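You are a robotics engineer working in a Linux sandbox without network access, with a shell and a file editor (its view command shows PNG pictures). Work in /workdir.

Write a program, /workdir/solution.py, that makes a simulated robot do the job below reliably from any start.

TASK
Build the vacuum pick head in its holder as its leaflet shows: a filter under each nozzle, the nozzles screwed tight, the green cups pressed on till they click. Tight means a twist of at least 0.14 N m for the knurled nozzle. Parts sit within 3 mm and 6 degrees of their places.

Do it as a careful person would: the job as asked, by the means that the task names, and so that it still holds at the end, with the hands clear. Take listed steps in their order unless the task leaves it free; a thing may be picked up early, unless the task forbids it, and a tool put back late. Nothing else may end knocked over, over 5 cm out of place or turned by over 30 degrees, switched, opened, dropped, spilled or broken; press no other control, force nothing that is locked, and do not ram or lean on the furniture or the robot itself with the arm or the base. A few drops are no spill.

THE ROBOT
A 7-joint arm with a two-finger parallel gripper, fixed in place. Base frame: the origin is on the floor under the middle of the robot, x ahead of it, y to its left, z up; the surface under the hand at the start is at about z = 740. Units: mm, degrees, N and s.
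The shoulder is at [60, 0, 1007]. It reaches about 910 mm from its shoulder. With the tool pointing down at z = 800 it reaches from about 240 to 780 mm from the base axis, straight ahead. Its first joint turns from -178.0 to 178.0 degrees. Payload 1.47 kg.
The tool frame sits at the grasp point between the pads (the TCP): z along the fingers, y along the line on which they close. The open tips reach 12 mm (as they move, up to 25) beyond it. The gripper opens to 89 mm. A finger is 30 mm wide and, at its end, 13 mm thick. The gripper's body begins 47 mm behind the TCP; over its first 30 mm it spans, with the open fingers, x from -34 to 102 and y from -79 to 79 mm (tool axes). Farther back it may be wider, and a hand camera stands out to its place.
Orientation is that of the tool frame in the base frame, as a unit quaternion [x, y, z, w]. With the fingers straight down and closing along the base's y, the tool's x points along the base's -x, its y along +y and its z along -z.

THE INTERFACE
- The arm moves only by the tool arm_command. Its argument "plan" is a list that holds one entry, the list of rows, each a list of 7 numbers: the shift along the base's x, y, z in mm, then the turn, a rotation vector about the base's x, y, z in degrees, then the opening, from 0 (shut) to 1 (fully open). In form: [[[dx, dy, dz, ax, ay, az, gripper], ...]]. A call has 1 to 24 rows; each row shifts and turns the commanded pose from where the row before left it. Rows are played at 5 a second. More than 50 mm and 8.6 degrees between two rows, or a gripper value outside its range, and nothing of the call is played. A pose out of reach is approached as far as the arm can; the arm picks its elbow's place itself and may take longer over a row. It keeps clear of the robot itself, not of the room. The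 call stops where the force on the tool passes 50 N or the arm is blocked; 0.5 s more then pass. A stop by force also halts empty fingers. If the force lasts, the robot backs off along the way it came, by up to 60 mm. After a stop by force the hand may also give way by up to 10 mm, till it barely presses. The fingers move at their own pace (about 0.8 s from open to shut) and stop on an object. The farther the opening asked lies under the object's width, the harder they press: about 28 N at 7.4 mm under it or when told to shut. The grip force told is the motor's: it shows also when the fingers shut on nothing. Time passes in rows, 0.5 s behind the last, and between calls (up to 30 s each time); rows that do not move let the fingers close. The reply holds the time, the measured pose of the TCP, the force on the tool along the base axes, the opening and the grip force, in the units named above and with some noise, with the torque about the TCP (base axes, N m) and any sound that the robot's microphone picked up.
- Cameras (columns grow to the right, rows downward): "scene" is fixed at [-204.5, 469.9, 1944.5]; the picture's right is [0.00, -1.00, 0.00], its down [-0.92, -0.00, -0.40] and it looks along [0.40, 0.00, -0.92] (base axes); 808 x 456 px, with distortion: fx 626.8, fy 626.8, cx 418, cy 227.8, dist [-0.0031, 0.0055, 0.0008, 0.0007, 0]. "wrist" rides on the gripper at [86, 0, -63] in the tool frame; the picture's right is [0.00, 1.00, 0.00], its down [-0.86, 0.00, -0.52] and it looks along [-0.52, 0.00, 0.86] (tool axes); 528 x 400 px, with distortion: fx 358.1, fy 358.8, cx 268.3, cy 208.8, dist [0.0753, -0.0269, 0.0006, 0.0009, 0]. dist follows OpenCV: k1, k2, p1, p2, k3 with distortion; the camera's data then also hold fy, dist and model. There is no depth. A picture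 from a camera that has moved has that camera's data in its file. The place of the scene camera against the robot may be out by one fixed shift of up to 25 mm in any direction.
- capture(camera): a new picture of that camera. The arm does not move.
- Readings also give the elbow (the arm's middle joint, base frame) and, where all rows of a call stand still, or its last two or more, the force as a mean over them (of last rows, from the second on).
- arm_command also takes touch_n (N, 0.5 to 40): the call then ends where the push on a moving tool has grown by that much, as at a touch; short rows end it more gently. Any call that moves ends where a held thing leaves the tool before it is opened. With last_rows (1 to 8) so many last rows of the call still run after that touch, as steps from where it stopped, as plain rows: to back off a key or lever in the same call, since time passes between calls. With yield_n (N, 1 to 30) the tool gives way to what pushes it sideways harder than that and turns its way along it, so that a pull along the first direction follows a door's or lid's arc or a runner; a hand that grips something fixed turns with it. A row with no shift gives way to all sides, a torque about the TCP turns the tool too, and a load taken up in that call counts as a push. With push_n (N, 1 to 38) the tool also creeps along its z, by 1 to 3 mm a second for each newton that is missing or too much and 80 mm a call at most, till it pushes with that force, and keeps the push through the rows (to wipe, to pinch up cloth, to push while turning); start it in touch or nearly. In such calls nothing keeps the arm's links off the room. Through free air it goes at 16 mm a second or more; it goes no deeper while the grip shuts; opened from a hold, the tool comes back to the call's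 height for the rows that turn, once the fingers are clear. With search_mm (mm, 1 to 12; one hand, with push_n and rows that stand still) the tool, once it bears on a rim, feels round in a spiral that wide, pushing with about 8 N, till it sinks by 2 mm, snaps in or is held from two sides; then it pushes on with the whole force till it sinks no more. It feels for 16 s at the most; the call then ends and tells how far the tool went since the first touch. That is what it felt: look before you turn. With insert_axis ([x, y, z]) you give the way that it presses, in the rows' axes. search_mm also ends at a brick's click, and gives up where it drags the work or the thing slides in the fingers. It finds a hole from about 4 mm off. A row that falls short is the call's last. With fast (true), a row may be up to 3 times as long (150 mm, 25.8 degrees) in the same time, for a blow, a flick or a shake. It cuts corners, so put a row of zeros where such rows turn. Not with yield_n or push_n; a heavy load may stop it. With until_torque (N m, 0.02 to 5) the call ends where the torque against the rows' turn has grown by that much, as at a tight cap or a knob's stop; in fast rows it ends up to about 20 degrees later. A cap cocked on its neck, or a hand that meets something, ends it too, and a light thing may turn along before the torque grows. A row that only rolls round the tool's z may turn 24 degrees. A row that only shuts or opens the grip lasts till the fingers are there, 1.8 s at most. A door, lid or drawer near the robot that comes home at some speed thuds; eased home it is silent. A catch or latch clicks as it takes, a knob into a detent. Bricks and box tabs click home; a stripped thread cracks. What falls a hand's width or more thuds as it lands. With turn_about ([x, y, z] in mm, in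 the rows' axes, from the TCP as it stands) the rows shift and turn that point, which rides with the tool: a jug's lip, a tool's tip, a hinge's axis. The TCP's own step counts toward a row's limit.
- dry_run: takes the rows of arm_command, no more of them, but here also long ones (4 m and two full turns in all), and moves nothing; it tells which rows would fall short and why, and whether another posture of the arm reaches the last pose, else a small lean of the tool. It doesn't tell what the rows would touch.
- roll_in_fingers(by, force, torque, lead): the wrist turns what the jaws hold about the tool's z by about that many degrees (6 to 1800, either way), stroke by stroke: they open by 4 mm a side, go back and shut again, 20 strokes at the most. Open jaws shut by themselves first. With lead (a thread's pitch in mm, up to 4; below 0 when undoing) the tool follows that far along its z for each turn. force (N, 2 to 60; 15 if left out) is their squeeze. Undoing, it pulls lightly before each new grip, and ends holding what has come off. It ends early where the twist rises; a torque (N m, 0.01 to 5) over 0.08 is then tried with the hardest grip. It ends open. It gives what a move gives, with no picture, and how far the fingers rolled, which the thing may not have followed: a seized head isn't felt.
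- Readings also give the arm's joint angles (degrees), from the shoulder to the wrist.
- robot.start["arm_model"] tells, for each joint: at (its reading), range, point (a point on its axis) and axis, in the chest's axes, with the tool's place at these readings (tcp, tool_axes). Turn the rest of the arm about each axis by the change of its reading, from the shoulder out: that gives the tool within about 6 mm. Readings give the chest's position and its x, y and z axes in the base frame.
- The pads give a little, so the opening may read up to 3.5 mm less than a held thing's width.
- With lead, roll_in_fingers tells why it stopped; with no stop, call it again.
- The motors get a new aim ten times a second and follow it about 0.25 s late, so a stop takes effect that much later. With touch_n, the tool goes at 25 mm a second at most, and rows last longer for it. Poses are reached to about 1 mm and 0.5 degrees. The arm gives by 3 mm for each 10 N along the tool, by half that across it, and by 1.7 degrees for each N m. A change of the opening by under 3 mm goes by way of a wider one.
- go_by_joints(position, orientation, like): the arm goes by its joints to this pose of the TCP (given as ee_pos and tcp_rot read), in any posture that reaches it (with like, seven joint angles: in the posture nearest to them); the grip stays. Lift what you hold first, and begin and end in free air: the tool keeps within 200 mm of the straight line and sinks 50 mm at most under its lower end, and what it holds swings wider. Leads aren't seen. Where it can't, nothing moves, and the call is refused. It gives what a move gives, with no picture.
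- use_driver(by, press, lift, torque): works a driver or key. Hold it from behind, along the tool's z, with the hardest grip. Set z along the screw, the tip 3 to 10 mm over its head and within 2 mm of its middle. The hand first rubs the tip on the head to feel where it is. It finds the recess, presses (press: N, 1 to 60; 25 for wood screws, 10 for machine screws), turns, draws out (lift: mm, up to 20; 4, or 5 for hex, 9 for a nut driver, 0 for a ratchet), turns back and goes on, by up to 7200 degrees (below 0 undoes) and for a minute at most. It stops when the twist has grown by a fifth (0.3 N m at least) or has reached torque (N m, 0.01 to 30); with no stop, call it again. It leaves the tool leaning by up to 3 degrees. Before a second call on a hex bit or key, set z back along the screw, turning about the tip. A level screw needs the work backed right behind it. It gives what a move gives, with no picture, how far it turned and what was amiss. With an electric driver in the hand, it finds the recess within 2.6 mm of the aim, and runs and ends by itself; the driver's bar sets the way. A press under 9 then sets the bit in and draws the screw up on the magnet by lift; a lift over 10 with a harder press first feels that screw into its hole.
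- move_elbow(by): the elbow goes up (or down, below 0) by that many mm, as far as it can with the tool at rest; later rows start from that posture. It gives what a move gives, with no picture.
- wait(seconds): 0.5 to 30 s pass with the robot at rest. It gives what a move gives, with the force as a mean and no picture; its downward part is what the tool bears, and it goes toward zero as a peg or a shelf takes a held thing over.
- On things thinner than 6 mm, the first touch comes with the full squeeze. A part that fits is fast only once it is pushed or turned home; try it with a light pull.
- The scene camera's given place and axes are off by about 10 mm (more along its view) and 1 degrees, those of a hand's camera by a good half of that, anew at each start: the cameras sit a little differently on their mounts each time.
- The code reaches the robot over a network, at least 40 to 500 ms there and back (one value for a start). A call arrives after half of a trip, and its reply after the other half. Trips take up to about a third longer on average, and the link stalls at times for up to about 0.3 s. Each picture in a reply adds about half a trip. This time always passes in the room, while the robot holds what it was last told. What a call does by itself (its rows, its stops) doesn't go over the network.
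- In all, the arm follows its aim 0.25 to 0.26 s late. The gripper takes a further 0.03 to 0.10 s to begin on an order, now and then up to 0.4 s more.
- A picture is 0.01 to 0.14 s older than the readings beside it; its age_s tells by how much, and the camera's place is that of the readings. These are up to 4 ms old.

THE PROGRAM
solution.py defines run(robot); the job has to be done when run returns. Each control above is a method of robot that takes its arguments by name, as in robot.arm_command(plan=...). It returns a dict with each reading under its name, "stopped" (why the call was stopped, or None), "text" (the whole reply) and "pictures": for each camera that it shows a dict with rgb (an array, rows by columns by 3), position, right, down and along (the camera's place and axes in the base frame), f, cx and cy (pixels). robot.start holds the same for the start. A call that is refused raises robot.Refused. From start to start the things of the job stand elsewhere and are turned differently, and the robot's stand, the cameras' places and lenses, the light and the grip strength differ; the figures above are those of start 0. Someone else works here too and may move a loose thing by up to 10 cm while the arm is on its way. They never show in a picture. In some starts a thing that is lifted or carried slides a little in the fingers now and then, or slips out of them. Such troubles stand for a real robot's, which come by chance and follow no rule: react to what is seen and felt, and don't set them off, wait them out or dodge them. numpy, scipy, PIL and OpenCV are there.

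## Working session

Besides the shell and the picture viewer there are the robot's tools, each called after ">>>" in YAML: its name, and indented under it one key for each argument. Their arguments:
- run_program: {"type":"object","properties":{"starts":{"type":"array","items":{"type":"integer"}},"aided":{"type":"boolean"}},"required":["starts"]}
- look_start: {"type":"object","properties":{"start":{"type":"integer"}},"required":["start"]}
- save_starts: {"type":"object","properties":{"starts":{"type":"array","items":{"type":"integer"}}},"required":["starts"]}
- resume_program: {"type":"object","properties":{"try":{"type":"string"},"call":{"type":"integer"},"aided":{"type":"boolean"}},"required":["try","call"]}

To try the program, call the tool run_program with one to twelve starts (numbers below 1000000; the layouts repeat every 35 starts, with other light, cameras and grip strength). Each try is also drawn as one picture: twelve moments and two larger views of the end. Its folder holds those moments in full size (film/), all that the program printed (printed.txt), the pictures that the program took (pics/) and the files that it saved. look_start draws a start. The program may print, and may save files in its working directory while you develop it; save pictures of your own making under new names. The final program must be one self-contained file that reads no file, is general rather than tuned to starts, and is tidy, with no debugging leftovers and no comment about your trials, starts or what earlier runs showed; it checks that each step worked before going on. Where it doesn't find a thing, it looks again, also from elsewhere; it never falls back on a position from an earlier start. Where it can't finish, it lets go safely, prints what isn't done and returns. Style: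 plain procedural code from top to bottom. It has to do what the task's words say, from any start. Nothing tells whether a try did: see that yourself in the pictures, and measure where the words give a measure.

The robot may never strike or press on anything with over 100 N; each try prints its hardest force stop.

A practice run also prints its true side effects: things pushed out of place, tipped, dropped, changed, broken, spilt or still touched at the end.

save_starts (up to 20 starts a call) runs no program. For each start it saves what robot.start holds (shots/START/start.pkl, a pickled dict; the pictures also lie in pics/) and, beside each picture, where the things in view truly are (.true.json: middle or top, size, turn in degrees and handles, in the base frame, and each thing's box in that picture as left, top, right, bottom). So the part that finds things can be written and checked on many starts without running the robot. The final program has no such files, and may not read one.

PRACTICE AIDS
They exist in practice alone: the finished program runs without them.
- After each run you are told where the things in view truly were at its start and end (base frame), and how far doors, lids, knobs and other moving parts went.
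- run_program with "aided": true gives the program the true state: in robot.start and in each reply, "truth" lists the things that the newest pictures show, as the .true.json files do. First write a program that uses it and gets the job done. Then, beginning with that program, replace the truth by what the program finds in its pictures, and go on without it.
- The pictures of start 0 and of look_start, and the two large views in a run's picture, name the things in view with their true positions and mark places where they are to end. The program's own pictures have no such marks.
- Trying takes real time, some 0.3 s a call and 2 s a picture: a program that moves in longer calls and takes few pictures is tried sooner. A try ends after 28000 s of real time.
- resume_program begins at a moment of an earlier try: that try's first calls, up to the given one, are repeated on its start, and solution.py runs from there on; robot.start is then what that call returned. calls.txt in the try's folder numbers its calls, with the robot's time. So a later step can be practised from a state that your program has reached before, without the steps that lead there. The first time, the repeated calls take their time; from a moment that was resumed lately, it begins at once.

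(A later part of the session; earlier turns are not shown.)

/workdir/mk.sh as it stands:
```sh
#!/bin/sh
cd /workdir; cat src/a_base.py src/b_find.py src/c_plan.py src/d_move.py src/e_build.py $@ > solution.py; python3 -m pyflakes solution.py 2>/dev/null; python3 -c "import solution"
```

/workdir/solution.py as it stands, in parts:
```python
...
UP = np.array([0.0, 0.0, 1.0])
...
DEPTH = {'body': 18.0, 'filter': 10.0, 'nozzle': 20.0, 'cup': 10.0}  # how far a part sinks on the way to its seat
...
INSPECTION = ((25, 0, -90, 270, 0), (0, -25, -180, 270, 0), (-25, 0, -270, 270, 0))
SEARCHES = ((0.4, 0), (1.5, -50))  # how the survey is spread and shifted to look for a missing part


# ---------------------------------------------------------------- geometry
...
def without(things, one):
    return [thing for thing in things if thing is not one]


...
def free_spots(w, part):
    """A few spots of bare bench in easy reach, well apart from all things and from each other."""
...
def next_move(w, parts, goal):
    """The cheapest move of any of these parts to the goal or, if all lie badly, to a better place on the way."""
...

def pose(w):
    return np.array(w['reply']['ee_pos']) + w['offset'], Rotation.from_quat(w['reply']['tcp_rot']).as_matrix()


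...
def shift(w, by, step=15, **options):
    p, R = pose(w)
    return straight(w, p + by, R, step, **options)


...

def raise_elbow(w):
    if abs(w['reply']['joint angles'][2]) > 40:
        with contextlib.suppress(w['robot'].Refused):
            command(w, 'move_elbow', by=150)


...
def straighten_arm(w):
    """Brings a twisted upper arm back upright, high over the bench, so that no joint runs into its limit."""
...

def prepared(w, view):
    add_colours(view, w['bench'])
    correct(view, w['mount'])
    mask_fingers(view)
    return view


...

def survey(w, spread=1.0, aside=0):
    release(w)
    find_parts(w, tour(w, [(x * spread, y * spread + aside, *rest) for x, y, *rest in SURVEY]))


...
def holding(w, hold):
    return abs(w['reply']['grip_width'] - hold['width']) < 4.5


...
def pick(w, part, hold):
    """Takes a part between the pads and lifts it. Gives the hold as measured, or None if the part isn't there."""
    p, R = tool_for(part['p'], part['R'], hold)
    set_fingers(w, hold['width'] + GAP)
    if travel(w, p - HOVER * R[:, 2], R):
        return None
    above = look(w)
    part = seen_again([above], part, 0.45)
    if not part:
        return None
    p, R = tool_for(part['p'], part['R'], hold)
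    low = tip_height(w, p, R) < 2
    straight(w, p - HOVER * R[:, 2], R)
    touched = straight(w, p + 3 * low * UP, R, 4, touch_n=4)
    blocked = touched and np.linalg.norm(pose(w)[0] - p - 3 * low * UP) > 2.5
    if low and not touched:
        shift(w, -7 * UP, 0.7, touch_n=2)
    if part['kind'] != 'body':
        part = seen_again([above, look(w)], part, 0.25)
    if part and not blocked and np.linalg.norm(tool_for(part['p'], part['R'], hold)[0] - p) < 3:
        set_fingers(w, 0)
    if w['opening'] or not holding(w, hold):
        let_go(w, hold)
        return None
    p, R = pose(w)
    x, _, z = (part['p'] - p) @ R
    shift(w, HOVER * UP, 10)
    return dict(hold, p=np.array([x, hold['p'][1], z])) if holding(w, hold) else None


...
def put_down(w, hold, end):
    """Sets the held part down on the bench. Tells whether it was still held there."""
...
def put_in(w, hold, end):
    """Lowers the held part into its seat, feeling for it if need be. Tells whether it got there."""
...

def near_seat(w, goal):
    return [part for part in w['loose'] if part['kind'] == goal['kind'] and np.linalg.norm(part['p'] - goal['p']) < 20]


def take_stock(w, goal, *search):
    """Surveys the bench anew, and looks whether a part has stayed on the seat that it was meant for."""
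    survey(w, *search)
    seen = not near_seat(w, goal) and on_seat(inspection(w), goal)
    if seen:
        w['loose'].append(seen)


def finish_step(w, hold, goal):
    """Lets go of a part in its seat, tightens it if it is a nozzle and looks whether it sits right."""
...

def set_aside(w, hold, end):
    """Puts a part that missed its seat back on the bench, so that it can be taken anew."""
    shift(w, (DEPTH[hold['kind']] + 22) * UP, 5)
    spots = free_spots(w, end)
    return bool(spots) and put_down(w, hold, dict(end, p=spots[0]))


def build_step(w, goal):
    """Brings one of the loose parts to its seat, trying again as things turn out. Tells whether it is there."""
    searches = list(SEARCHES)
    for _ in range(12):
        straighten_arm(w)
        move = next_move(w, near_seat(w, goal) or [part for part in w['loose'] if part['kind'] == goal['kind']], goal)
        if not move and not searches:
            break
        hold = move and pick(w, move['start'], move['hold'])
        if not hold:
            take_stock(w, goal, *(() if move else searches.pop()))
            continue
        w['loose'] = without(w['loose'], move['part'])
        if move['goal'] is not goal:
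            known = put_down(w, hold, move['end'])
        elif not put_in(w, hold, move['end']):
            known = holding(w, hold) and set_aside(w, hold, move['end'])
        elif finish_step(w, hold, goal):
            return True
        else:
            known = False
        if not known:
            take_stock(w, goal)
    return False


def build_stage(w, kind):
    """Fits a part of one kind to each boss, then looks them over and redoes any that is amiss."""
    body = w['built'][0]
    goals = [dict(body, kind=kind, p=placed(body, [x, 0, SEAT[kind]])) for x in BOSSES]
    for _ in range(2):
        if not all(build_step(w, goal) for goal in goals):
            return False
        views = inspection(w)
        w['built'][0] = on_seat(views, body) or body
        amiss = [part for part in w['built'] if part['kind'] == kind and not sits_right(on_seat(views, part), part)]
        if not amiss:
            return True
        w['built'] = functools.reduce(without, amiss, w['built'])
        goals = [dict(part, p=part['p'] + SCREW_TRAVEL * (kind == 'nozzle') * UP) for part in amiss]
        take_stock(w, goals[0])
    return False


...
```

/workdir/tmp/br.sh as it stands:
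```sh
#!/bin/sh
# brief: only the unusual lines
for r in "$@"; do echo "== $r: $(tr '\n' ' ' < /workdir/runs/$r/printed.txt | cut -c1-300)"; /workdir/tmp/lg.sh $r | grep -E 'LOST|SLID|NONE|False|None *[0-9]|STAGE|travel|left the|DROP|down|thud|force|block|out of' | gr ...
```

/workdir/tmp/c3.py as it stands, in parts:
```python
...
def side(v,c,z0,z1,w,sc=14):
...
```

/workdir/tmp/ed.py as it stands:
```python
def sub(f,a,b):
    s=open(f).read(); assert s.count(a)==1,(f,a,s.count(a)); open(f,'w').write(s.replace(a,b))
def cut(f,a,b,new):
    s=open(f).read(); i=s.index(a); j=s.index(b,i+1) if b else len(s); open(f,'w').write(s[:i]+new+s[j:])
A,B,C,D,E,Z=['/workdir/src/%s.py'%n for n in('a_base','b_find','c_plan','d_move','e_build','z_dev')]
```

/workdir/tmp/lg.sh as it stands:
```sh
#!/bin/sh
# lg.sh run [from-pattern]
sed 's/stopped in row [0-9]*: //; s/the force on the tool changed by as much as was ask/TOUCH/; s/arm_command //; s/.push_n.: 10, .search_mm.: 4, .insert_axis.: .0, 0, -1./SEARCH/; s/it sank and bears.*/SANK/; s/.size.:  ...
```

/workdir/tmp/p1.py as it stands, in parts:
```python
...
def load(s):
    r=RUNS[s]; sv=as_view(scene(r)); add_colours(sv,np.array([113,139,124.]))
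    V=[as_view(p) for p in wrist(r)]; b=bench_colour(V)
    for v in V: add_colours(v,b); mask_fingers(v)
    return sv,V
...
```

```bash
cd /workdir && tmp/br.sh $(for i in 84 85 86 87 88 89 90 91 92 93 94 95; do echo 023_start$i; done) | grep -v 'SLID \[-*0\.[0-9]* -*0\.[0-9]* -*1\.[0-9]\]'
```

```text
== 023_start84: The pick head is built. 
[112 p28] {} t 248.6 [103.3 480.4 870.7] F [0.3, -1.3, -0.5] w 0.0 the held thing left the tool; the commanded pose is [] 
[112 p28] travel the held thing left the tool; the commande [256.4 556.3 871.1] [103.2 481.2 870.8] [ 79.2 9.5 5.9 122.3 -1.4 48.5 -14.8]
[112 p28] put filter False [-153.1 -75.3 31.7]
[155 p42] sits filter 3 False [ 0.1 0. -13.8] 0.62
[155 p42] plan filter c41 t-40 [ 1.7 0. 36.2] ['49', '40'] STAGE
[171 p44] down filter True [187.9 431.7 741.8] [58 35 -4 98 29 80 30]
[209 p54] held [-1.1 0. 31.2] SLID [-0. -0. 2.5] 0.0 0.99
== 023_start85: The pick head is built. 
[206 p53] seen cup [234.3 467.8 740.9] LOST 0.00
[206 p53] pick None 30.8 [ 46 18 24 120 -10 44 -13]
[237 p67] sits cup 3 False [ 0.2 -2.2 6.9] 0.11
== 023_start86: The pick head is built. 
[232 p59] held [-9.8 0. 32.5] SLID [ 0.6 -0.2 -1.1] 0.0 0.98
== 023_start87: The pick head is built. 
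== 023_start88: The pick head is built. 
[254 p59] held [ 7.6 0. 36.1] SLID [ 0.9 -0. 2.4] 0.0 0.74
== 023_start89: The pick head is built. 
== 023_start90: The pick head is built. 
[118 p36] held [ 0.1 0. 33.2] SLID [-0. 0. 3.3] 0.0 0.90
[133 p38] seen nozzle [669.7 271.5 739.8] LOST 0.00
[133 p38] pick None 39.9 [29 48 -8 70 7 63 11]
[168 p52] sits nozzle 3 False [ 0.5 -1.8 0.8] 0.15
== 023_start91: The pick head is built. 
[97 p24] {} t 211.9 [282.5 568.9 867.9] F [-0.4, 0.3, 1.2] w 0.1 the held thing left the tool; the commanded pose is [] 
[97 p24] travel the held thing left the tool; the command [280.1 567.6 869. ] [283.2 568.5 868.5] [ 67.1 25.9 2. 102.2 -2.5 41.7 5.3]
[97 p24] put filter False [ 3.2 0.9 31.5]
[135 p38] sits filter 3 False [-0.2 0.1 1.5] 0.14
[154 p42] plan filter c56 t-80 [ 2.8 0. 25.1] ['9', '10'] STAGE
[168 p44] down filter True [199. 492.1 744.9] [ 90 18 -11 121 -10 40 87]
[168 p44] plan filter c39 t-40 [ 1.7 0. 36.2] ['50', '40'] STAGE
[180 p46] {} t 423.5 [175.4 512.3 824.8] F [0.0, -0.1, -0.7] w 0.0 the held thing left the tool; the commanded pose is [] 
[180 p46] travel the held thing left the tool; the commande [174.3 511.6 788.1] [175.7 511.5 825.3] [ 84.4 46. 5.2 76.1 -25.8 92.1 -28.6]
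[180 p46] down filter False [188. 492.1 740.1] [ 84 46 5 76 -26 92 -29]
[219 p60] sits filter 3 False [ -0.1 -0.7 -13.6] 0.69
[219 p60] plan filter c55 t-90 [-3. 0. 23.] ['5', '0'] STAGE
[223 p61] seen filter [214.9 525.8 744.6] LOST 0.00
[223 p61] pick None 21.8 [ 70 27 7 105 -9 50 29]
[264 p75] sits filter 3 False [ -0.1 -0.8 -13.7] 0.72
[264 p75] plan filter c43 t-40 [ 1.7 0. 36.2] ['49', '40'] STAGE
[279 p77] {} t 657.1 [167. 475. 824.] F [-0.2, 0.1, -0.3] w 0.0 the held thing left the tool; the commanded pose is [] 
[279 p77] travel the held thing left the tool; the commande [168.5 476.4 788.5] [167.3 474.4 824.3] [ 89.2 49.4 -20. 72. 13.4 101.3 -16.6]
[279 p77] down filter False [162.5 454. 740.1] [ 89 49 -20 72 13 101 -17]
[321 p91] sits filter 3 False [ -0. -0.7 -13.4] 0.69
[321 p91] plan filter c41 t-130 [12.2 0. 19.3] ['38', '50'] STAGE
[336 p93] down filter True [162.5 453.9 764.1] [101 27 5 117 -52 70 145]
== 023_start92: The pick head is built. 
[138 p34] seen nozzle [744.5 -42.8 740.8] LOST 0.00
[138 p34] pick None 39.6 [-6 53 4 62 -3 66 -2]
[181 p48] sits nozzle 3 False [-2.4 3.4 7.9] 0.18
== 023_start93: The pick head is built. 
[177 p42] seen nozzle [340.8 695.6 739.4] LOST 0.00
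[177 p42] pick None 40.0 [ 66 60 9 51 -14 61 36]
[215 p56] sits nozzle 3 False [-0.6 1.2 1.6] 0.12
== 023_start94: The pick head is built. 
[162 p38] seen nozzle [455.8 494.6 740.5] LOST 0.00
[162 p38] pick None 40.1 [ 42 41 12 83 -9 58 -134]
[202 p52] sits nozzle 3 False [ 0. -1.6 0.4] 0.18
[290 p71] plan cup c65 t-130 [ 5.2 0. 11.1] ['50', '40'] STAGE
[306 p73] down cup True [ 72.6 461.3 760.1] [ 85 25 25 118 -52 68 -36]
== 023_start95: The pick head is built. 
[216 p50] seen cup [645.3 365.5 739.6] LOST 0.00
[218 p50] pick None 31.3 [ 22 56 19 58 -16 69 -81]
[259 p64] sits cup 3 False [ 0.2 -0.3 7.3] 0.17
```

```bash
cd /workdir && python3 - <<'E'
import glob,re,numpy as np,collections
for f in sorted(glob.glob('runs/01[79]*/dev.txt')+glob.glob('runs/02*/dev.txt')):
    ev=[];k='';n=0;t0=0
    for l in open(f):
        m=re.search(r'plan (\w+) c\d+ t(-?\d+)',l)
        if m: k=m[1][0]+('' if m[2] in('0','-0') else '/'+m[2]); n+=1
        m=re.search(r'SLID \[(.*?)\]',l)
        if m and np.linalg.norm([*map(float,m[1].split())])>2.2: ev.append('%d:%s slid %s'%(n,k,m[1].split()[-1]))
        m=re.search(r'put (\w+) \w+ \[(.*?)\]',l)
        if m and m[1]=='body' and float(m[2].split()[-1])>2: ev.append('%d:b slid %s'%(n,m[2].split()[-1]))
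        if 'arm_command' in l and 'left the tool' in l: ev.append('%d:%s OUT'%(n,k))
    if ev: print(f[5:16],ev)
E
```

```text
017_start15 ['13:c OUT']
017_start27 ['5:n slid 3.2', '10:c/-60 OUT']
019_start38 ['4:f/10 OUT']
019_start42 ['5:f slid -9.1']
019_start43 ['1:b slid 6.7']
020_start49 ['5:n OUT']
020_start55 ['1:b slid 3.7']
020_start57 ['1:b slid 7.9']
021_start66 ['1:b slid 7.9', '6:n slid 2.5']
021_start71 ['6:n slid 3.9']
022_start72 ['1:b slid 6.2']
022_start74 ['1:b slid 3.']
022_start77 ['9:c OUT', '12:c/-130 OUT']
022_start79 ['4:f/20 OUT', '12:c OUT']
022_start82 ['1:b slid 4.7', '4:f OUT', '5:f/-130 OUT', '8:n slid 3.2', '11:c/10 OUT']
022_start83 ['1:b slid 5.5']
023_start84 ['1:b slid 5.2', '4:f OUT', '7:n slid 2.5']
023_start88 ['10:c/-20 slid 2.4']
023_start90 ['5:n slid 3.3']
023_start91 ['3:f/10 OUT', '6:f/-40 OUT', '8:f/-40 OUT']
```

```bash
cd /workdir && python3 - <<'E'
import sys; sys.path.insert(0,'tmp')
from ed import *
cut(E,'def set_aside','def build_stage','''def set_aside(w, hold, end):
    """Puts a part that missed its seat back on the bench, so that it can be taken anew."""
    shift(w, (DEPTH[hold['kind']] + 22) * UP, 5)
    spots = free_spots(w, end)
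    if spots:
        put_down(w, hold, dict(end, p=spots[0]))


def carry_out(w, move, goal):
    """Takes a part to its seat, or to a better place on the way there. Gives the trouble, if there was any."""
    slipped = 'slipped out of the fingers'
    hold = pick(w, move['start'], move['hold'])
    if not hold:
        return 'could not be taken where it was seen'
    w['loose'] = without(w['loose'], move['part'])
    if not holding(w, hold):
        return slipped
    if move['goal'] is not goal:
        return None if put_down(w, hold, move['end']) else slipped
    if put_in(w, hold, move['end']):
        return None if finish_step(w, hold, goal) else 'is not home on its seat'
    if not holding(w, hold):
        return slipped
    set_aside(w, hold, move['end'])
    return 'missed its seat'


def build_step(w, goal):
    """Brings one of the loose parts to its seat, trying again as things turn out. Tells whether it is there."""
    kind, searches = goal['kind'], list(SEARCHES)
    for _ in range(ATTEMPTS):
        straighten_arm(w)
        move = next_move(w, near_seat(w, goal) or [part for part in w['loose'] if part['kind'] == kind], goal)
        if not move:
            print(f'No {kind} is seen that the hand can take.')
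            if not searches:
                return False
            take_stock(w, goal, *searches.pop())
            continue
        trouble = carry_out(w, move, goal)
        if trouble:
            print(f'A {kind} {trouble}; looking again.')
            take_stock(w, goal)
        elif move['goal'] is goal:
            return True
    return False


''')
sub(E,"""    return dict(hold, p=np.array([x, hold['p'][1], z])) if holding(w, hold) else None
""","""    return dict(hold, p=np.array([x, hold['p'][1], z]))
""")
sub(E,"""Gives the hold as measured, or None if the part isn't there.""","""Gives the hold as measured, or None if it wasn't gripped.""")
sub(E,"""        w['built'] = functools.reduce(without, amiss, w['built'])
""","""        print(f'Not every {kind} sits right; looking again.')
        for part in amiss:
            w['built'] = without(w['built'], part)
""")
sub(E,"""def near_seat(w, goal):
    return [part for part in w['loose'] if part['kind'] == goal['kind'] and np.linalg.norm(part['p'] - goal['p']) < 20]
""","""def near_seat(w, goal):
    \"\"\"The loose parts that are in the way on a seat of their own kind.\"\"\"
    return [part for part in w['loose'] if part['kind'] == goal['kind'] and np.linalg.norm(part['p'] - goal['p']) < 20]
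""")
sub(A,"""SEARCHES = ((0.4, 0), (1.5, -50))  # how the survey is spread and shifted to look for a missing part
""","""SEARCHES = ((0.4, 0), (1.5, -50))  # how the survey is spread and shifted to look for a missing part
ATTEMPTS = 16  # moves and searches for one seat
""")
sub(D,"""def survey(w, spread=1.0, aside=0):
""","""def survey(w, spread=1.0, aside=0):
    \"\"\"Empties the hand and looks over the whole bench again.\"\"\"
""")
sub(D,"""def pose(w):
""","""def pose(w):
    \"\"\"The tool's place and axes.\"\"\"
""")
sub(D,"""def raise_elbow(w):
""","""def raise_elbow(w):
    \"\"\"Lifts an elbow that has swung far to the side.\"\"\"
""")
sub(D,"""def prepared(w, view):
""","""def prepared(w, view):
    \"\"\"The view with its colours, its true camera pose and the mask of what the fingers leave clear.\"\"\"
""")
E
./mk.sh; awk 'length>120{print FILENAME": "FNR": "length}' solution.py; grep -n '#' solution.py | grep -v -- '------'; python3 - <<'E'
import ast,re
s=open('/workdir/solution.py').read(); t=ast.parse(s)
names=[n.name for n in t.body if isinstance(n,ast.FunctionDef)]+[n.targets[0].id for n in t.body if isinstance(n,ast.Assign)]
print('unused:',[n for n in names if len(re.findall(r'\b'+n+r'\b',s))<2]); print(len(s.splitlines()))
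E
grep -n "open(\|pickle\|truth\|import" solution.py; md5sum solution.py
```

```text
20:# The robot.
23:REACH = 644.0  # from the shoulder to the wrist joint
25:GAP = 10.0  # how much wider than a part the fingers open
26:HOVER = 55.0  # how far from a part the hand stops to look
30:# The bench, and the edge of the work area on it in the holder's frame.
35:# The parts. The round ones are convex pieces, each a list of (radius, height above the bottom).
45:SEAT = {'body': 10.0, 'filter': 48.0, 'nozzle': 52.5, 'cup': 88.2}  # height on the holder or on the body
46:DEPTH = {'body': 18.0, 'filter': 10.0, 'nozzle': 20.0, 'cup': 10.0}  # how far a part sinks on the way to its seat
52:# Camera stations: the point looked at (x and y in the holder's frame), the yaw, the distance and the least lean.
58:SEARCHES = ((0.4, 0), (1.5, -50))  # how the survey is spread and shifted to look for a missing part
59:ATTEMPTS = 16  # moves and searches for one seat
unused: ['run']
1158
10:import contextlib
11:import functools
12:import itertools
14:import cv2
15:import numpy as np
16:from scipy.ndimage import map_coordinates
17:from scipy.spatial import cKDTree
18:from scipy.spatial.transform import Rotation
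5d69a0bed30fd3f4381501cac3b140a2  solution.py
```

>>> run_program:
  starts: [96,97,98,99,100,101,102,103,104,105,106,107]

```text
start 96: the program ran to its end; ended at 892 s after 309 calls; force stops 0; side effects: none; picture: runs/024_start96/film.png
truly, at the start (base frame, mm): pick head body middle [118.0, 583.0, 769.0], turned 74.0 degrees; bronze filter middle [284.0, 311.0, 752.0], turned -92.0 degrees; bronze filter middle [118.0, 401.0, 752.0], turned 52.0 degrees; bronze filter middle [224.0, 658.0, 752.0], turned -169.0 degrees; knurled nozzle middle [385.0, 134.0, 764.0], turned 7.0 degrees; suction cup middle [421.0, 280.0, 753.0], turned -70.0 degrees; knurled nozzle middle [171.0, 384.0, 764.0], turned 0.0 degrees; suction cup middle [285.0, 485.0, 763.0], turned 171.0 degrees; knurled nozzle middle [354.0, 237.0, 764.0], turned 161.0 degrees; suction cup middle [406.0, 388.0, 753.0], turned -102.0 degrees; pick head leaflet middle [502.0, 523.0, 873.0], turned -48.0 degrees
truly, at the end (base frame, mm): pick head body middle [286.0, 428.0, 779.0], turned -45.0 degrees; knurled nozzle middle [286.0, 428.0, 823.0], turned 51.0 degrees; suction cup middle [286.0, 428.0, 851.0], turned -135.0 degrees; knurled nozzle middle [247.0, 468.0, 823.0], turned 26.0 degrees; suction cup middle [325.0, 388.0, 851.0], turned 180.0 degrees; knurled nozzle middle [325.0, 388.0, 823.0], turned -146.0 degrees; suction cup middle [247.0, 468.0, 851.0], turned -27.0 degrees; pick head leaflet middle [502.0, 523.0, 873.0], turned -48.0 degrees
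A nozzle could not be taken where it was seen; looking again.
The pick head is built.

start 97: the program ran to its end; ended at 738 s after 262 calls; force stops 0; side effects: none; picture: runs/024_start97/film.png
truly, at the start (base frame, mm): pick head body middle [289.0, 354.0, 769.0], turned -36.0 degrees; bronze filter middle [216.0, 309.0, 752.0], turned -87.0 degrees; bronze filter middle [351.0, 555.0, 752.0], turned 38.0 degrees; knurled nozzle middle [436.0, 190.0, 764.0], turned 120.0 degrees; suction cup middle [439.0, 349.0, 751.0], turned 71.0 degrees; knurled nozzle middle [146.0, 441.0, 764.0], turned 98.0 degrees; suction cup middle [189.0, 478.0, 753.0], turned 7.0 degrees; knurled nozzle middle [518.0, 420.0, 764.0], turned -164.0 degrees; suction cup middle [386.0, 220.0, 753.0], turned 169.0 degrees; pick head leaflet middle [514.0, 629.0, 873.0], turned -43.0 degrees
truly, at the end (base frame, mm): pick head body middle [322.0, 463.0, 779.0], turned -45.0 degrees; knurled nozzle middle [282.0, 503.0, 823.0], turned 116.0 degrees; suction cup middle [362.0, 423.0, 851.0], turned 178.0 degrees; knurled nozzle middle [322.0, 463.0, 823.0], turned 84.0 degrees; suction cup middle [282.0, 503.0, 851.0], turned 23.0 degrees; knurled nozzle middle [362.0, 423.0, 823.0], turned -77.0 degrees; suction cup middle [322.0, 463.0, 851.0], turned -149.0 degrees; pick head leaflet middle [514.0, 629.0, 873.0], turned -43.0 degrees
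The pick head is built.

start 98: the program ran to its end; ended at 836 s after 311 calls; force stops 0; side effects: none; picture: runs/024_start98/film.png
truly, at the start (base frame, mm): pick head body middle [259.0, 399.0, 769.0], turned 161.0 degrees; bronze filter middle [326.0, 277.0, 752.0], turned 161.0 degrees; bronze filter middle [324.0, 632.0, 752.0], turned -47.0 degrees; bronze filter middle [392.0, 552.0, 752.0], turned 114.0 degrees; knurled nozzle middle [514.0, 421.0, 764.0], turned -145.0 degrees; suction cup middle [358.0, 234.0, 753.0], turned -12.0 degrees; knurled nozzle middle [438.0, 296.0, 764.0], turned 83.0 degrees; suction cup middle [491.0, 462.0, 753.0], turned -55.0 degrees; knurled nozzle middle [403.0, 485.0, 764.0], turned -25.0 degrees; suction cup middle [526.0, 342.0, 753.0], turned 59.0 degrees; pick head leaflet middle [527.0, 622.0, 873.0], turned -46.0 degrees
truly, at the end (base frame, mm): pick head body middle [358.0, 428.0, 779.0], turned -45.0 degrees; knurled nozzle middle [318.0, 467.0, 823.0], turned 27.0 degrees; suction cup middle [358.0, 428.0, 851.0], turned 3.0 degrees; knurled nozzle middle [397.0, 388.0, 823.0], turned -160.0 degrees; suction cup middle [397.0, 388.0, 851.0], turned -88.0 degrees; knurled nozzle middle [358.0, 428.0, 823.0], turned -19.0 degrees; suction cup middle [318.0, 467.0, 851.0], turned 164.0 degrees; pick head leaflet middle [527.0, 622.0, 873.0], turned -46.0 degrees
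A nozzle could not be taken where it was seen; looking again.
The pick head is built.

start 99: the program ran to its end; ended at 697 s after 243 calls; force stops 0; side effects: none; picture: runs/024_start99/film.png
truly, at the start (base frame, mm): pick head body middle [471.0, 119.0, 769.0], turned 79.0 degrees; bronze filter middle [738.0, 118.0, 752.0], turned 129.0 degrees; bronze filter middle [548.0, 440.0, 752.0], turned -170.0 degrees; bronze filter middle [576.0, 374.0, 752.0], turned -54.0 degrees; knurled nozzle middle [752.0, -60.0, 764.0], turned 93.0 degrees; suction cup middle [679.0, 232.0, 753.0], turned 51.0 degrees; knurled nozzle middle [589.0, -22.0, 764.0], turned -176.0 degrees; suction cup middle [637.0, 287.0, 753.0], turned -148.0 degrees; knurled nozzle middle [678.0, -42.0, 764.0], turned 102.0 degrees; suction cup middle [548.0, 23.0, 753.0], turned -103.0 degrees
truly, at the end (base frame, mm): pick head body middle [605.0, 181.0, 779.0], turned -45.0 degrees; knurled nozzle middle [644.0, 141.0, 823.0], turned 148.0 degrees; suction cup middle [565.0, 220.0, 851.0], turned 26.0 degrees; knurled nozzle middle [565.0, 220.0, 823.0], turned 180.0 degrees; suction cup middle [644.0, 141.0, 851.0], turned -172.0 degrees; knurled nozzle middle [605.0, 181.0, 823.0], turned 118.0 degrees; suction cup middle [605.0, 181.0, 851.0], turned -87.0 degrees; pick head leaflet middle [798.0, 374.0, 873.0], turned -45.0 degrees
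The pick head is built.

start 100: the program ran to its end; ended at 830 s after 305 calls; force stops 0; side effects: none; picture: runs/024_start100/film.png
truly, at the start (base frame, mm): pick head body middle [412.0, 242.0, 769.0], turned 10.0 degrees; bronze filter middle [488.0, 456.0, 752.0], turned 143.0 degrees; bronze filter middle [710.0, 213.0, 752.0], turned 60.0 degrees; bronze filter middle [277.0, 245.0, 752.0], turned -161.0 degrees; knurled nozzle middle [596.0, 350.0, 764.0], turned -4.0 degrees; suction cup middle [613.0, 42.0, 753.0], turned 132.0 degrees; knurled nozzle middle [496.0, 48.0, 764.0], turned -82.0 degrees; suction cup middle [657.0, 267.0, 753.0], turned 23.0 degrees; knurled nozzle middle [669.0, 169.0, 764.0], turned 129.0 degrees; suction cup middle [538.0, 102.0, 753.0], turned -128.0 degrees; blue hose plug middle [119.0, 441.0, 747.0], turned 45.0 degrees; yellow hose plug middle [147.0, 470.0, 747.0], turned 45.0 degrees; blue hose plug middle [176.0, 498.0, 747.0], turned 45.0 degrees; yellow hose plug middle [202.0, 524.0, 747.0], turned -135.0 degrees
truly, at the end (base frame, mm): pick head body middle [534.0, 251.0, 779.0], turned -45.0 degrees; knurled nozzle middle [534.0, 251.0, 823.0], turned 11.0 degrees; suction cup middle [534.0, 251.0, 851.0], turned 156.0 degrees; knurled nozzle middle [494.0, 291.0, 823.0], turned -81.0 degrees; suction cup middle [574.0, 212.0, 851.0], turned 9.0 degrees; knurled nozzle middle [574.0, 212.0, 823.0], turned 127.0 degrees; suction cup middle [494.0, 291.0, 851.0], turned -133.0 degrees; pick head leaflet middle [729.0, 430.0, 873.0], turned -46.0 degrees
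A nozzle could not be taken where it was seen; looking again.
The pick head is built.

start 101: the program ran to its end; ended at 810 s after 277 calls; force stops 0; side effects: none; picture: runs/024_start101/film.png
truly, at the start (base frame, mm): pick head body middle [140.0, 668.0, 769.0], turned 72.0 degrees; bronze filter middle [307.0, 457.0, 752.0], turned 41.0 degrees; bronze filter middle [261.0, 412.0, 752.0], turned -147.0 degrees; bronze filter middle [356.0, 370.0, 752.0], turned -168.0 degrees; knurled nozzle middle [503.0, 556.0, 764.0], turned 37.0 degrees; suction cup middle [416.0, 639.0, 753.0], turned 63.0 degrees; knurled nozzle middle [515.0, 256.0, 764.0], turned 22.0 degrees; suction cup middle [612.0, 510.0, 753.0], turned 32.0 degrees; knurled nozzle middle [376.0, 302.0, 764.0], turned 134.0 degrees; suction cup middle [344.0, 467.0, 753.0], turned -114.0 degrees
truly, at the end (base frame, mm): pick head body middle [392.0, 534.0, 779.0], turned 135.0 degrees; knurled nozzle middle [432.0, 495.0, 823.0], turned 73.0 degrees; suction cup middle [392.0, 534.0, 851.0], turned 39.0 degrees; knurled nozzle middle [392.0, 534.0, 823.0], turned 47.0 degrees; suction cup middle [352.0, 574.0, 851.0], turned 87.0 degrees; knurled nozzle middle [352.0, 574.0, 823.0], turned -163.0 degrees; suction cup middle [432.0, 495.0, 851.0], turned -112.0 degrees; pick head leaflet middle [631.0, 675.0, 873.0], turned -45.0 degrees
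The pick head is built.

start 102: the program ran to its end; ended at 842 s after 282 calls; force stops 0; side effects: none; picture: runs/024_start102/film.png
truly, at the start (base frame, mm): pick head body middle [61.0, 530.0, 769.0], turned -117.0 degrees; bronze filter middle [396.0, 410.0, 752.0], turned 103.0 degrees; bronze filter middle [405.0, 592.0, 752.0], turned -168.0 degrees; bronze filter middle [232.0, 568.0, 752.0], turned -125.0 degrees; knurled nozzle middle [208.0, 619.0, 764.0], turned -84.0 degrees; suction cup middle [576.0, 626.0, 753.0], turned 85.0 degrees; knurled nozzle middle [498.0, 395.0, 764.0], turned 152.0 degrees; suction cup middle [561.0, 376.0, 753.0], turned -46.0 degrees; knurled nozzle middle [255.0, 324.0, 764.0], turned -50.0 degrees; suction cup middle [280.0, 606.0, 753.0], turned 163.0 degrees
truly, at the end (base frame, mm): pick head body middle [349.0, 505.0, 779.0], turned -180.0 degrees; knurled nozzle middle [405.0, 505.0, 823.0], turned -85.0 degrees; suction cup middle [405.0, 505.0, 851.0], turned 40.0 degrees; knurled nozzle middle [293.0, 505.0, 823.0], turned 152.0 degrees; suction cup middle [349.0, 505.0, 851.0], turned -24.0 degrees; knurled nozzle middle [349.0, 505.0, 823.0], turned -52.0 degrees; suction cup middle [293.0, 505.0, 851.0], turned 144.0 degrees; pick head leaflet middle [303.0, 769.0, 873.0], turned 1.0 degrees
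The pick head is built.

start 103: the program ran to its end; ended at 870 s after 335 calls; force stops 0; side effects: none; picture: runs/024_start103/film.png
truly, at the start (base frame, mm): pick head body middle [531.0, 522.0, 769.0], turned 95.0 degrees; bronze filter middle [427.0, 679.0, 752.0], turned 32.0 degrees; bronze filter middle [187.0, 563.0, 752.0], turned 39.0 degrees; bronze filter middle [420.0, 413.0, 752.0], turned -142.0 degrees; knurled nozzle middle [450.0, 326.0, 764.0], turned -174.0 degrees; suction cup middle [385.0, 350.0, 753.0], turned -136.0 degrees; knurled nozzle middle [551.0, 386.0, 764.0], turned 70.0 degrees; suction cup middle [731.0, 411.0, 753.0], turned -22.0 degrees; knurled nozzle middle [666.0, 329.0, 764.0], turned -106.0 degrees; suction cup middle [406.0, 277.0, 753.0], turned -12.0 degrees
truly, at the end (base frame, mm): pick head body middle [428.0, 499.0, 779.0], turned 135.0 degrees; knurled nozzle middle [468.0, 459.0, 823.0], turned -118.0 degrees; suction cup middle [388.0, 538.0, 851.0], turned -104.0 degrees; knurled nozzle middle [388.0, 538.0, 823.0], turned 125.0 degrees; suction cup middle [468.0, 459.0, 851.0], turned -1.0 degrees; knurled nozzle middle [428.0, 499.0, 823.0], turned -20.0 degrees; suction cup middle [428.0, 499.0, 851.0], turned 3.0 degrees; pick head leaflet middle [621.0, 692.0, 873.0], turned -45.0 degrees
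A filter slipped out of the fingers; looking again.
The pick head is built.

start 104: the program ran to its end; ended at 832 s after 313 calls; force stops 0; side effects: none; picture: runs/024_start104/film.png
truly, at the start (base frame, mm): pick head body middle [348.0, 258.0, 769.0], turned -42.0 degrees; bronze filter middle [683.0, 273.0, 752.0], turned -177.0 degrees; bronze filter middle [707.0, 228.0, 752.0], turned -23.0 degrees; bronze filter middle [545.0, 120.0, 752.0], turned -179.0 degrees; knurled nozzle middle [489.0, 396.0, 764.0], turned 122.0 degrees; suction cup middle [548.0, 61.0, 753.0], turned 161.0 degrees; knurled nozzle middle [411.0, 139.0, 764.0], turned -126.0 degrees; suction cup middle [745.0, 173.0, 753.0], turned -89.0 degrees; knurled nozzle middle [457.0, 202.0, 764.0], turned 79.0 degrees; suction cup middle [594.0, 330.0, 753.0], turned -162.0 degrees
truly, at the end (base frame, mm): pick head body middle [534.0, 251.0, 779.0], turned -45.0 degrees; knurled nozzle middle [574.0, 211.0, 823.0], turned -13.0 degrees; suction cup middle [534.0, 251.0, 851.0], turned 175.0 degrees; knurled nozzle middle [534.0, 251.0, 823.0], turned -111.0 degrees; suction cup middle [574.0, 211.0, 851.0], turned 16.0 degrees; knurled nozzle middle [495.0, 290.0, 823.0], turned 74.0 degrees; suction cup middle [495.0, 290.0, 851.0], turned 174.0 degrees; pick head leaflet middle [727.0, 444.0, 873.0], turned -45.0 degrees
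A nozzle could not be taken where it was seen; looking again.
The pick head is built.

start 105: the program ran to its end; ended at 695 s after 242 calls; force stops 0; side effects: none; picture: runs/024_start105/film.png
truly, at the start (base frame, mm): pick head body middle [338.0, 554.0, 769.0], turned 28.0 degrees; bronze filter middle [177.0, 493.0, 752.0], turned 95.0 degrees; bronze filter middle [314.0, 670.0, 752.0], turned -174.0 degrees; bronze filter middle [79.0, 463.0, 752.0], turned -160.0 degrees; knurled nozzle middle [217.0, 421.0, 764.0], turned -98.0 degrees; suction cup middle [306.0, 317.0, 753.0], turned 79.0 degrees; knurled nozzle middle [152.0, 533.0, 764.0], turned -14.0 degrees; suction cup middle [207.0, 347.0, 753.0], turned 164.0 degrees; knurled nozzle middle [463.0, 511.0, 764.0], turned -110.0 degrees; suction cup middle [357.0, 424.0, 763.0], turned -150.0 degrees
truly, at the end (base frame, mm): pick head body middle [287.0, 499.0, 779.0], turned 135.0 degrees; knurled nozzle middle [247.0, 539.0, 823.0], turned -79.0 degrees; suction cup middle [287.0, 499.0, 851.0], turned 95.0 degrees; knurled nozzle middle [326.0, 459.0, 823.0], turned -88.0 degrees; suction cup middle [247.0, 539.0, 851.0], turned -179.0 degrees; knurled nozzle middle [287.0, 499.0, 823.0], turned -135.0 degrees; suction cup middle [326.0, 459.0, 851.0], turned -6.0 degrees; pick head leaflet middle [480.0, 692.0, 873.0], turned -45.0 degrees
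The pick head is built.

start 106: the program ran to its end; ended at 801 s after 291 calls; force stops 0; side effects: none; picture: runs/024_start106/film.png
truly, at the start (base frame, mm): pick head body middle [662.0, 264.0, 769.0], turned -50.0 degrees; bronze filter middle [484.0, 496.0, 752.0], turned 177.0 degrees; bronze filter middle [533.0, 441.0, 752.0], turned 23.0 degrees; bronze filter middle [330.0, 203.0, 752.0], turned -30.0 degrees; knurled nozzle middle [669.0, 157.0, 764.0], turned 8.0 degrees; suction cup middle [530.0, 95.0, 753.0], turned 49.0 degrees; knurled nozzle middle [578.0, 349.0, 764.0], turned -27.0 degrees; suction cup middle [408.0, 130.0, 753.0], turned 0.0 degrees; knurled nozzle middle [450.0, 201.0, 764.0], turned -71.0 degrees; suction cup middle [790.0, 166.0, 753.0], turned -5.0 degrees; yellow hose plug middle [202.0, 524.0, 747.0], turned -135.0 degrees
truly, at the end (base frame, mm): pick head body middle [534.0, 251.0, 779.0], turned -45.0 degrees; knurled nozzle middle [574.0, 211.0, 823.0], turned -5.0 degrees; suction cup middle [495.0, 290.0, 851.0], turned 43.0 degrees; knurled nozzle middle [534.0, 251.0, 823.0], turned -33.0 degrees; suction cup middle [534.0, 251.0, 851.0], turned 7.0 degrees; knurled nozzle middle [495.0, 290.0, 823.0], turned -73.0 degrees; suction cup middle [574.0, 211.0, 851.0], turned -19.0 degrees; pick head leaflet middle [727.0, 444.0, 873.0], turned -45.0 degrees
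A filter slipped out of the fingers; looking again.
The pick head is built.

start 107: the program ran to its end; ended at 891 s after 316 calls; force stops 0; side effects: none; picture: runs/024_start107/film.png
truly, at the start (base frame, mm): pick head body middle [282.0, 302.0, 769.0], turned -25.0 degrees; bronze filter middle [496.0, 288.0, 752.0], turned -132.0 degrees; bronze filter middle [460.0, 512.0, 752.0], turned -44.0 degrees; bronze filter middle [372.0, 532.0, 752.0], turned -145.0 degrees; knurled nozzle middle [503.0, 475.0, 764.0], turned -47.0 degrees; suction cup middle [627.0, 361.0, 753.0], turned 146.0 degrees; knurled nozzle middle [659.0, 293.0, 764.0], turned -172.0 degrees; suction cup middle [427.0, 133.0, 753.0], turned -4.0 degrees; knurled nozzle middle [408.0, 193.0, 764.0], turned -76.0 degrees; suction cup middle [371.0, 223.0, 753.0], turned -55.0 degrees
truly, at the end (base frame, mm): pick head body middle [393.0, 392.0, 779.0], turned 135.0 degrees; knurled nozzle middle [353.0, 432.0, 823.0], turned -143.0 degrees; suction cup middle [433.0, 353.0, 851.0], turned -9.0 degrees; knurled nozzle middle [393.0, 392.0, 823.0], turned -157.0 degrees; suction cup middle [393.0, 392.0, 851.0], turned 31.0 degrees; knurled nozzle middle [433.0, 353.0, 823.0], turned -61.0 degrees; suction cup middle [353.0, 432.0, 851.0], turned -10.0 degrees; pick head leaflet middle [586.0, 586.0, 873.0], turned -45.0 degrees
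A body slipped out of the fingers; looking again.
The pick head is built.
```

```bash
cd /workdir && cat > tmp/sheet.py <<'E'
import sys,glob,json,numpy as np,cv2
from PIL import Image, ImageDraw
sys.path.insert(0,'/workdir'); import solution as S
runs=sys.argv[1:]; W=Image.new('RGB',(6*300,(len(runs)+2)//3*230))
for i,r in enumerate(runs):
    fs=sorted(glob.glob(f'runs/{r}/pics/*_wrist.png'),key=lambda f:int(f.split('/')[-1].split('_')[0]))
    js=[json.load(open(f[:-4]+'.json')) for f in fs]
    last=js[-3:]
    def key(j):
        j=j.get('camera',j) if isinstance(j.get('camera'),dict) else j
        return np.array(j['position'])
    # the middle inspection station is repeated after each stage
    ref=key(js[-2]); idx=[k for k,j in enumerate(js) if np.linalg.norm(key(j)-ref)<3]
    def n_filters(f):
        a=np.array(Image.open(f).convert('RGB')).astype(int)[120:260,130:400]
        m=((a[...,0]>a[...,1]+12)&(a[...,1]>a[...,2]+25)).astype(np.uint8)
        return (cv2.connectedComponentsWithStats(m)[2][1:,4]>60).sum()
    k=[k for k in idx if n_filters(fs[k])>=3] or idx
    for c,f in enumerate((fs[k[-1]],fs[-2])):
        im=Image.open(f).crop((100,30,436,288)).resize((300,230)); ImageDraw.Draw(im).text((3,3),r,fill='red')
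        W.paste(im,((i%3*2+c)*300,i//3*230))
W.save('tmp/a.png')
E
python3 tmp/sheet.py $(for i in $(seq 96 107); do echo 024_start$i; done)
```

```text
(no output)
```

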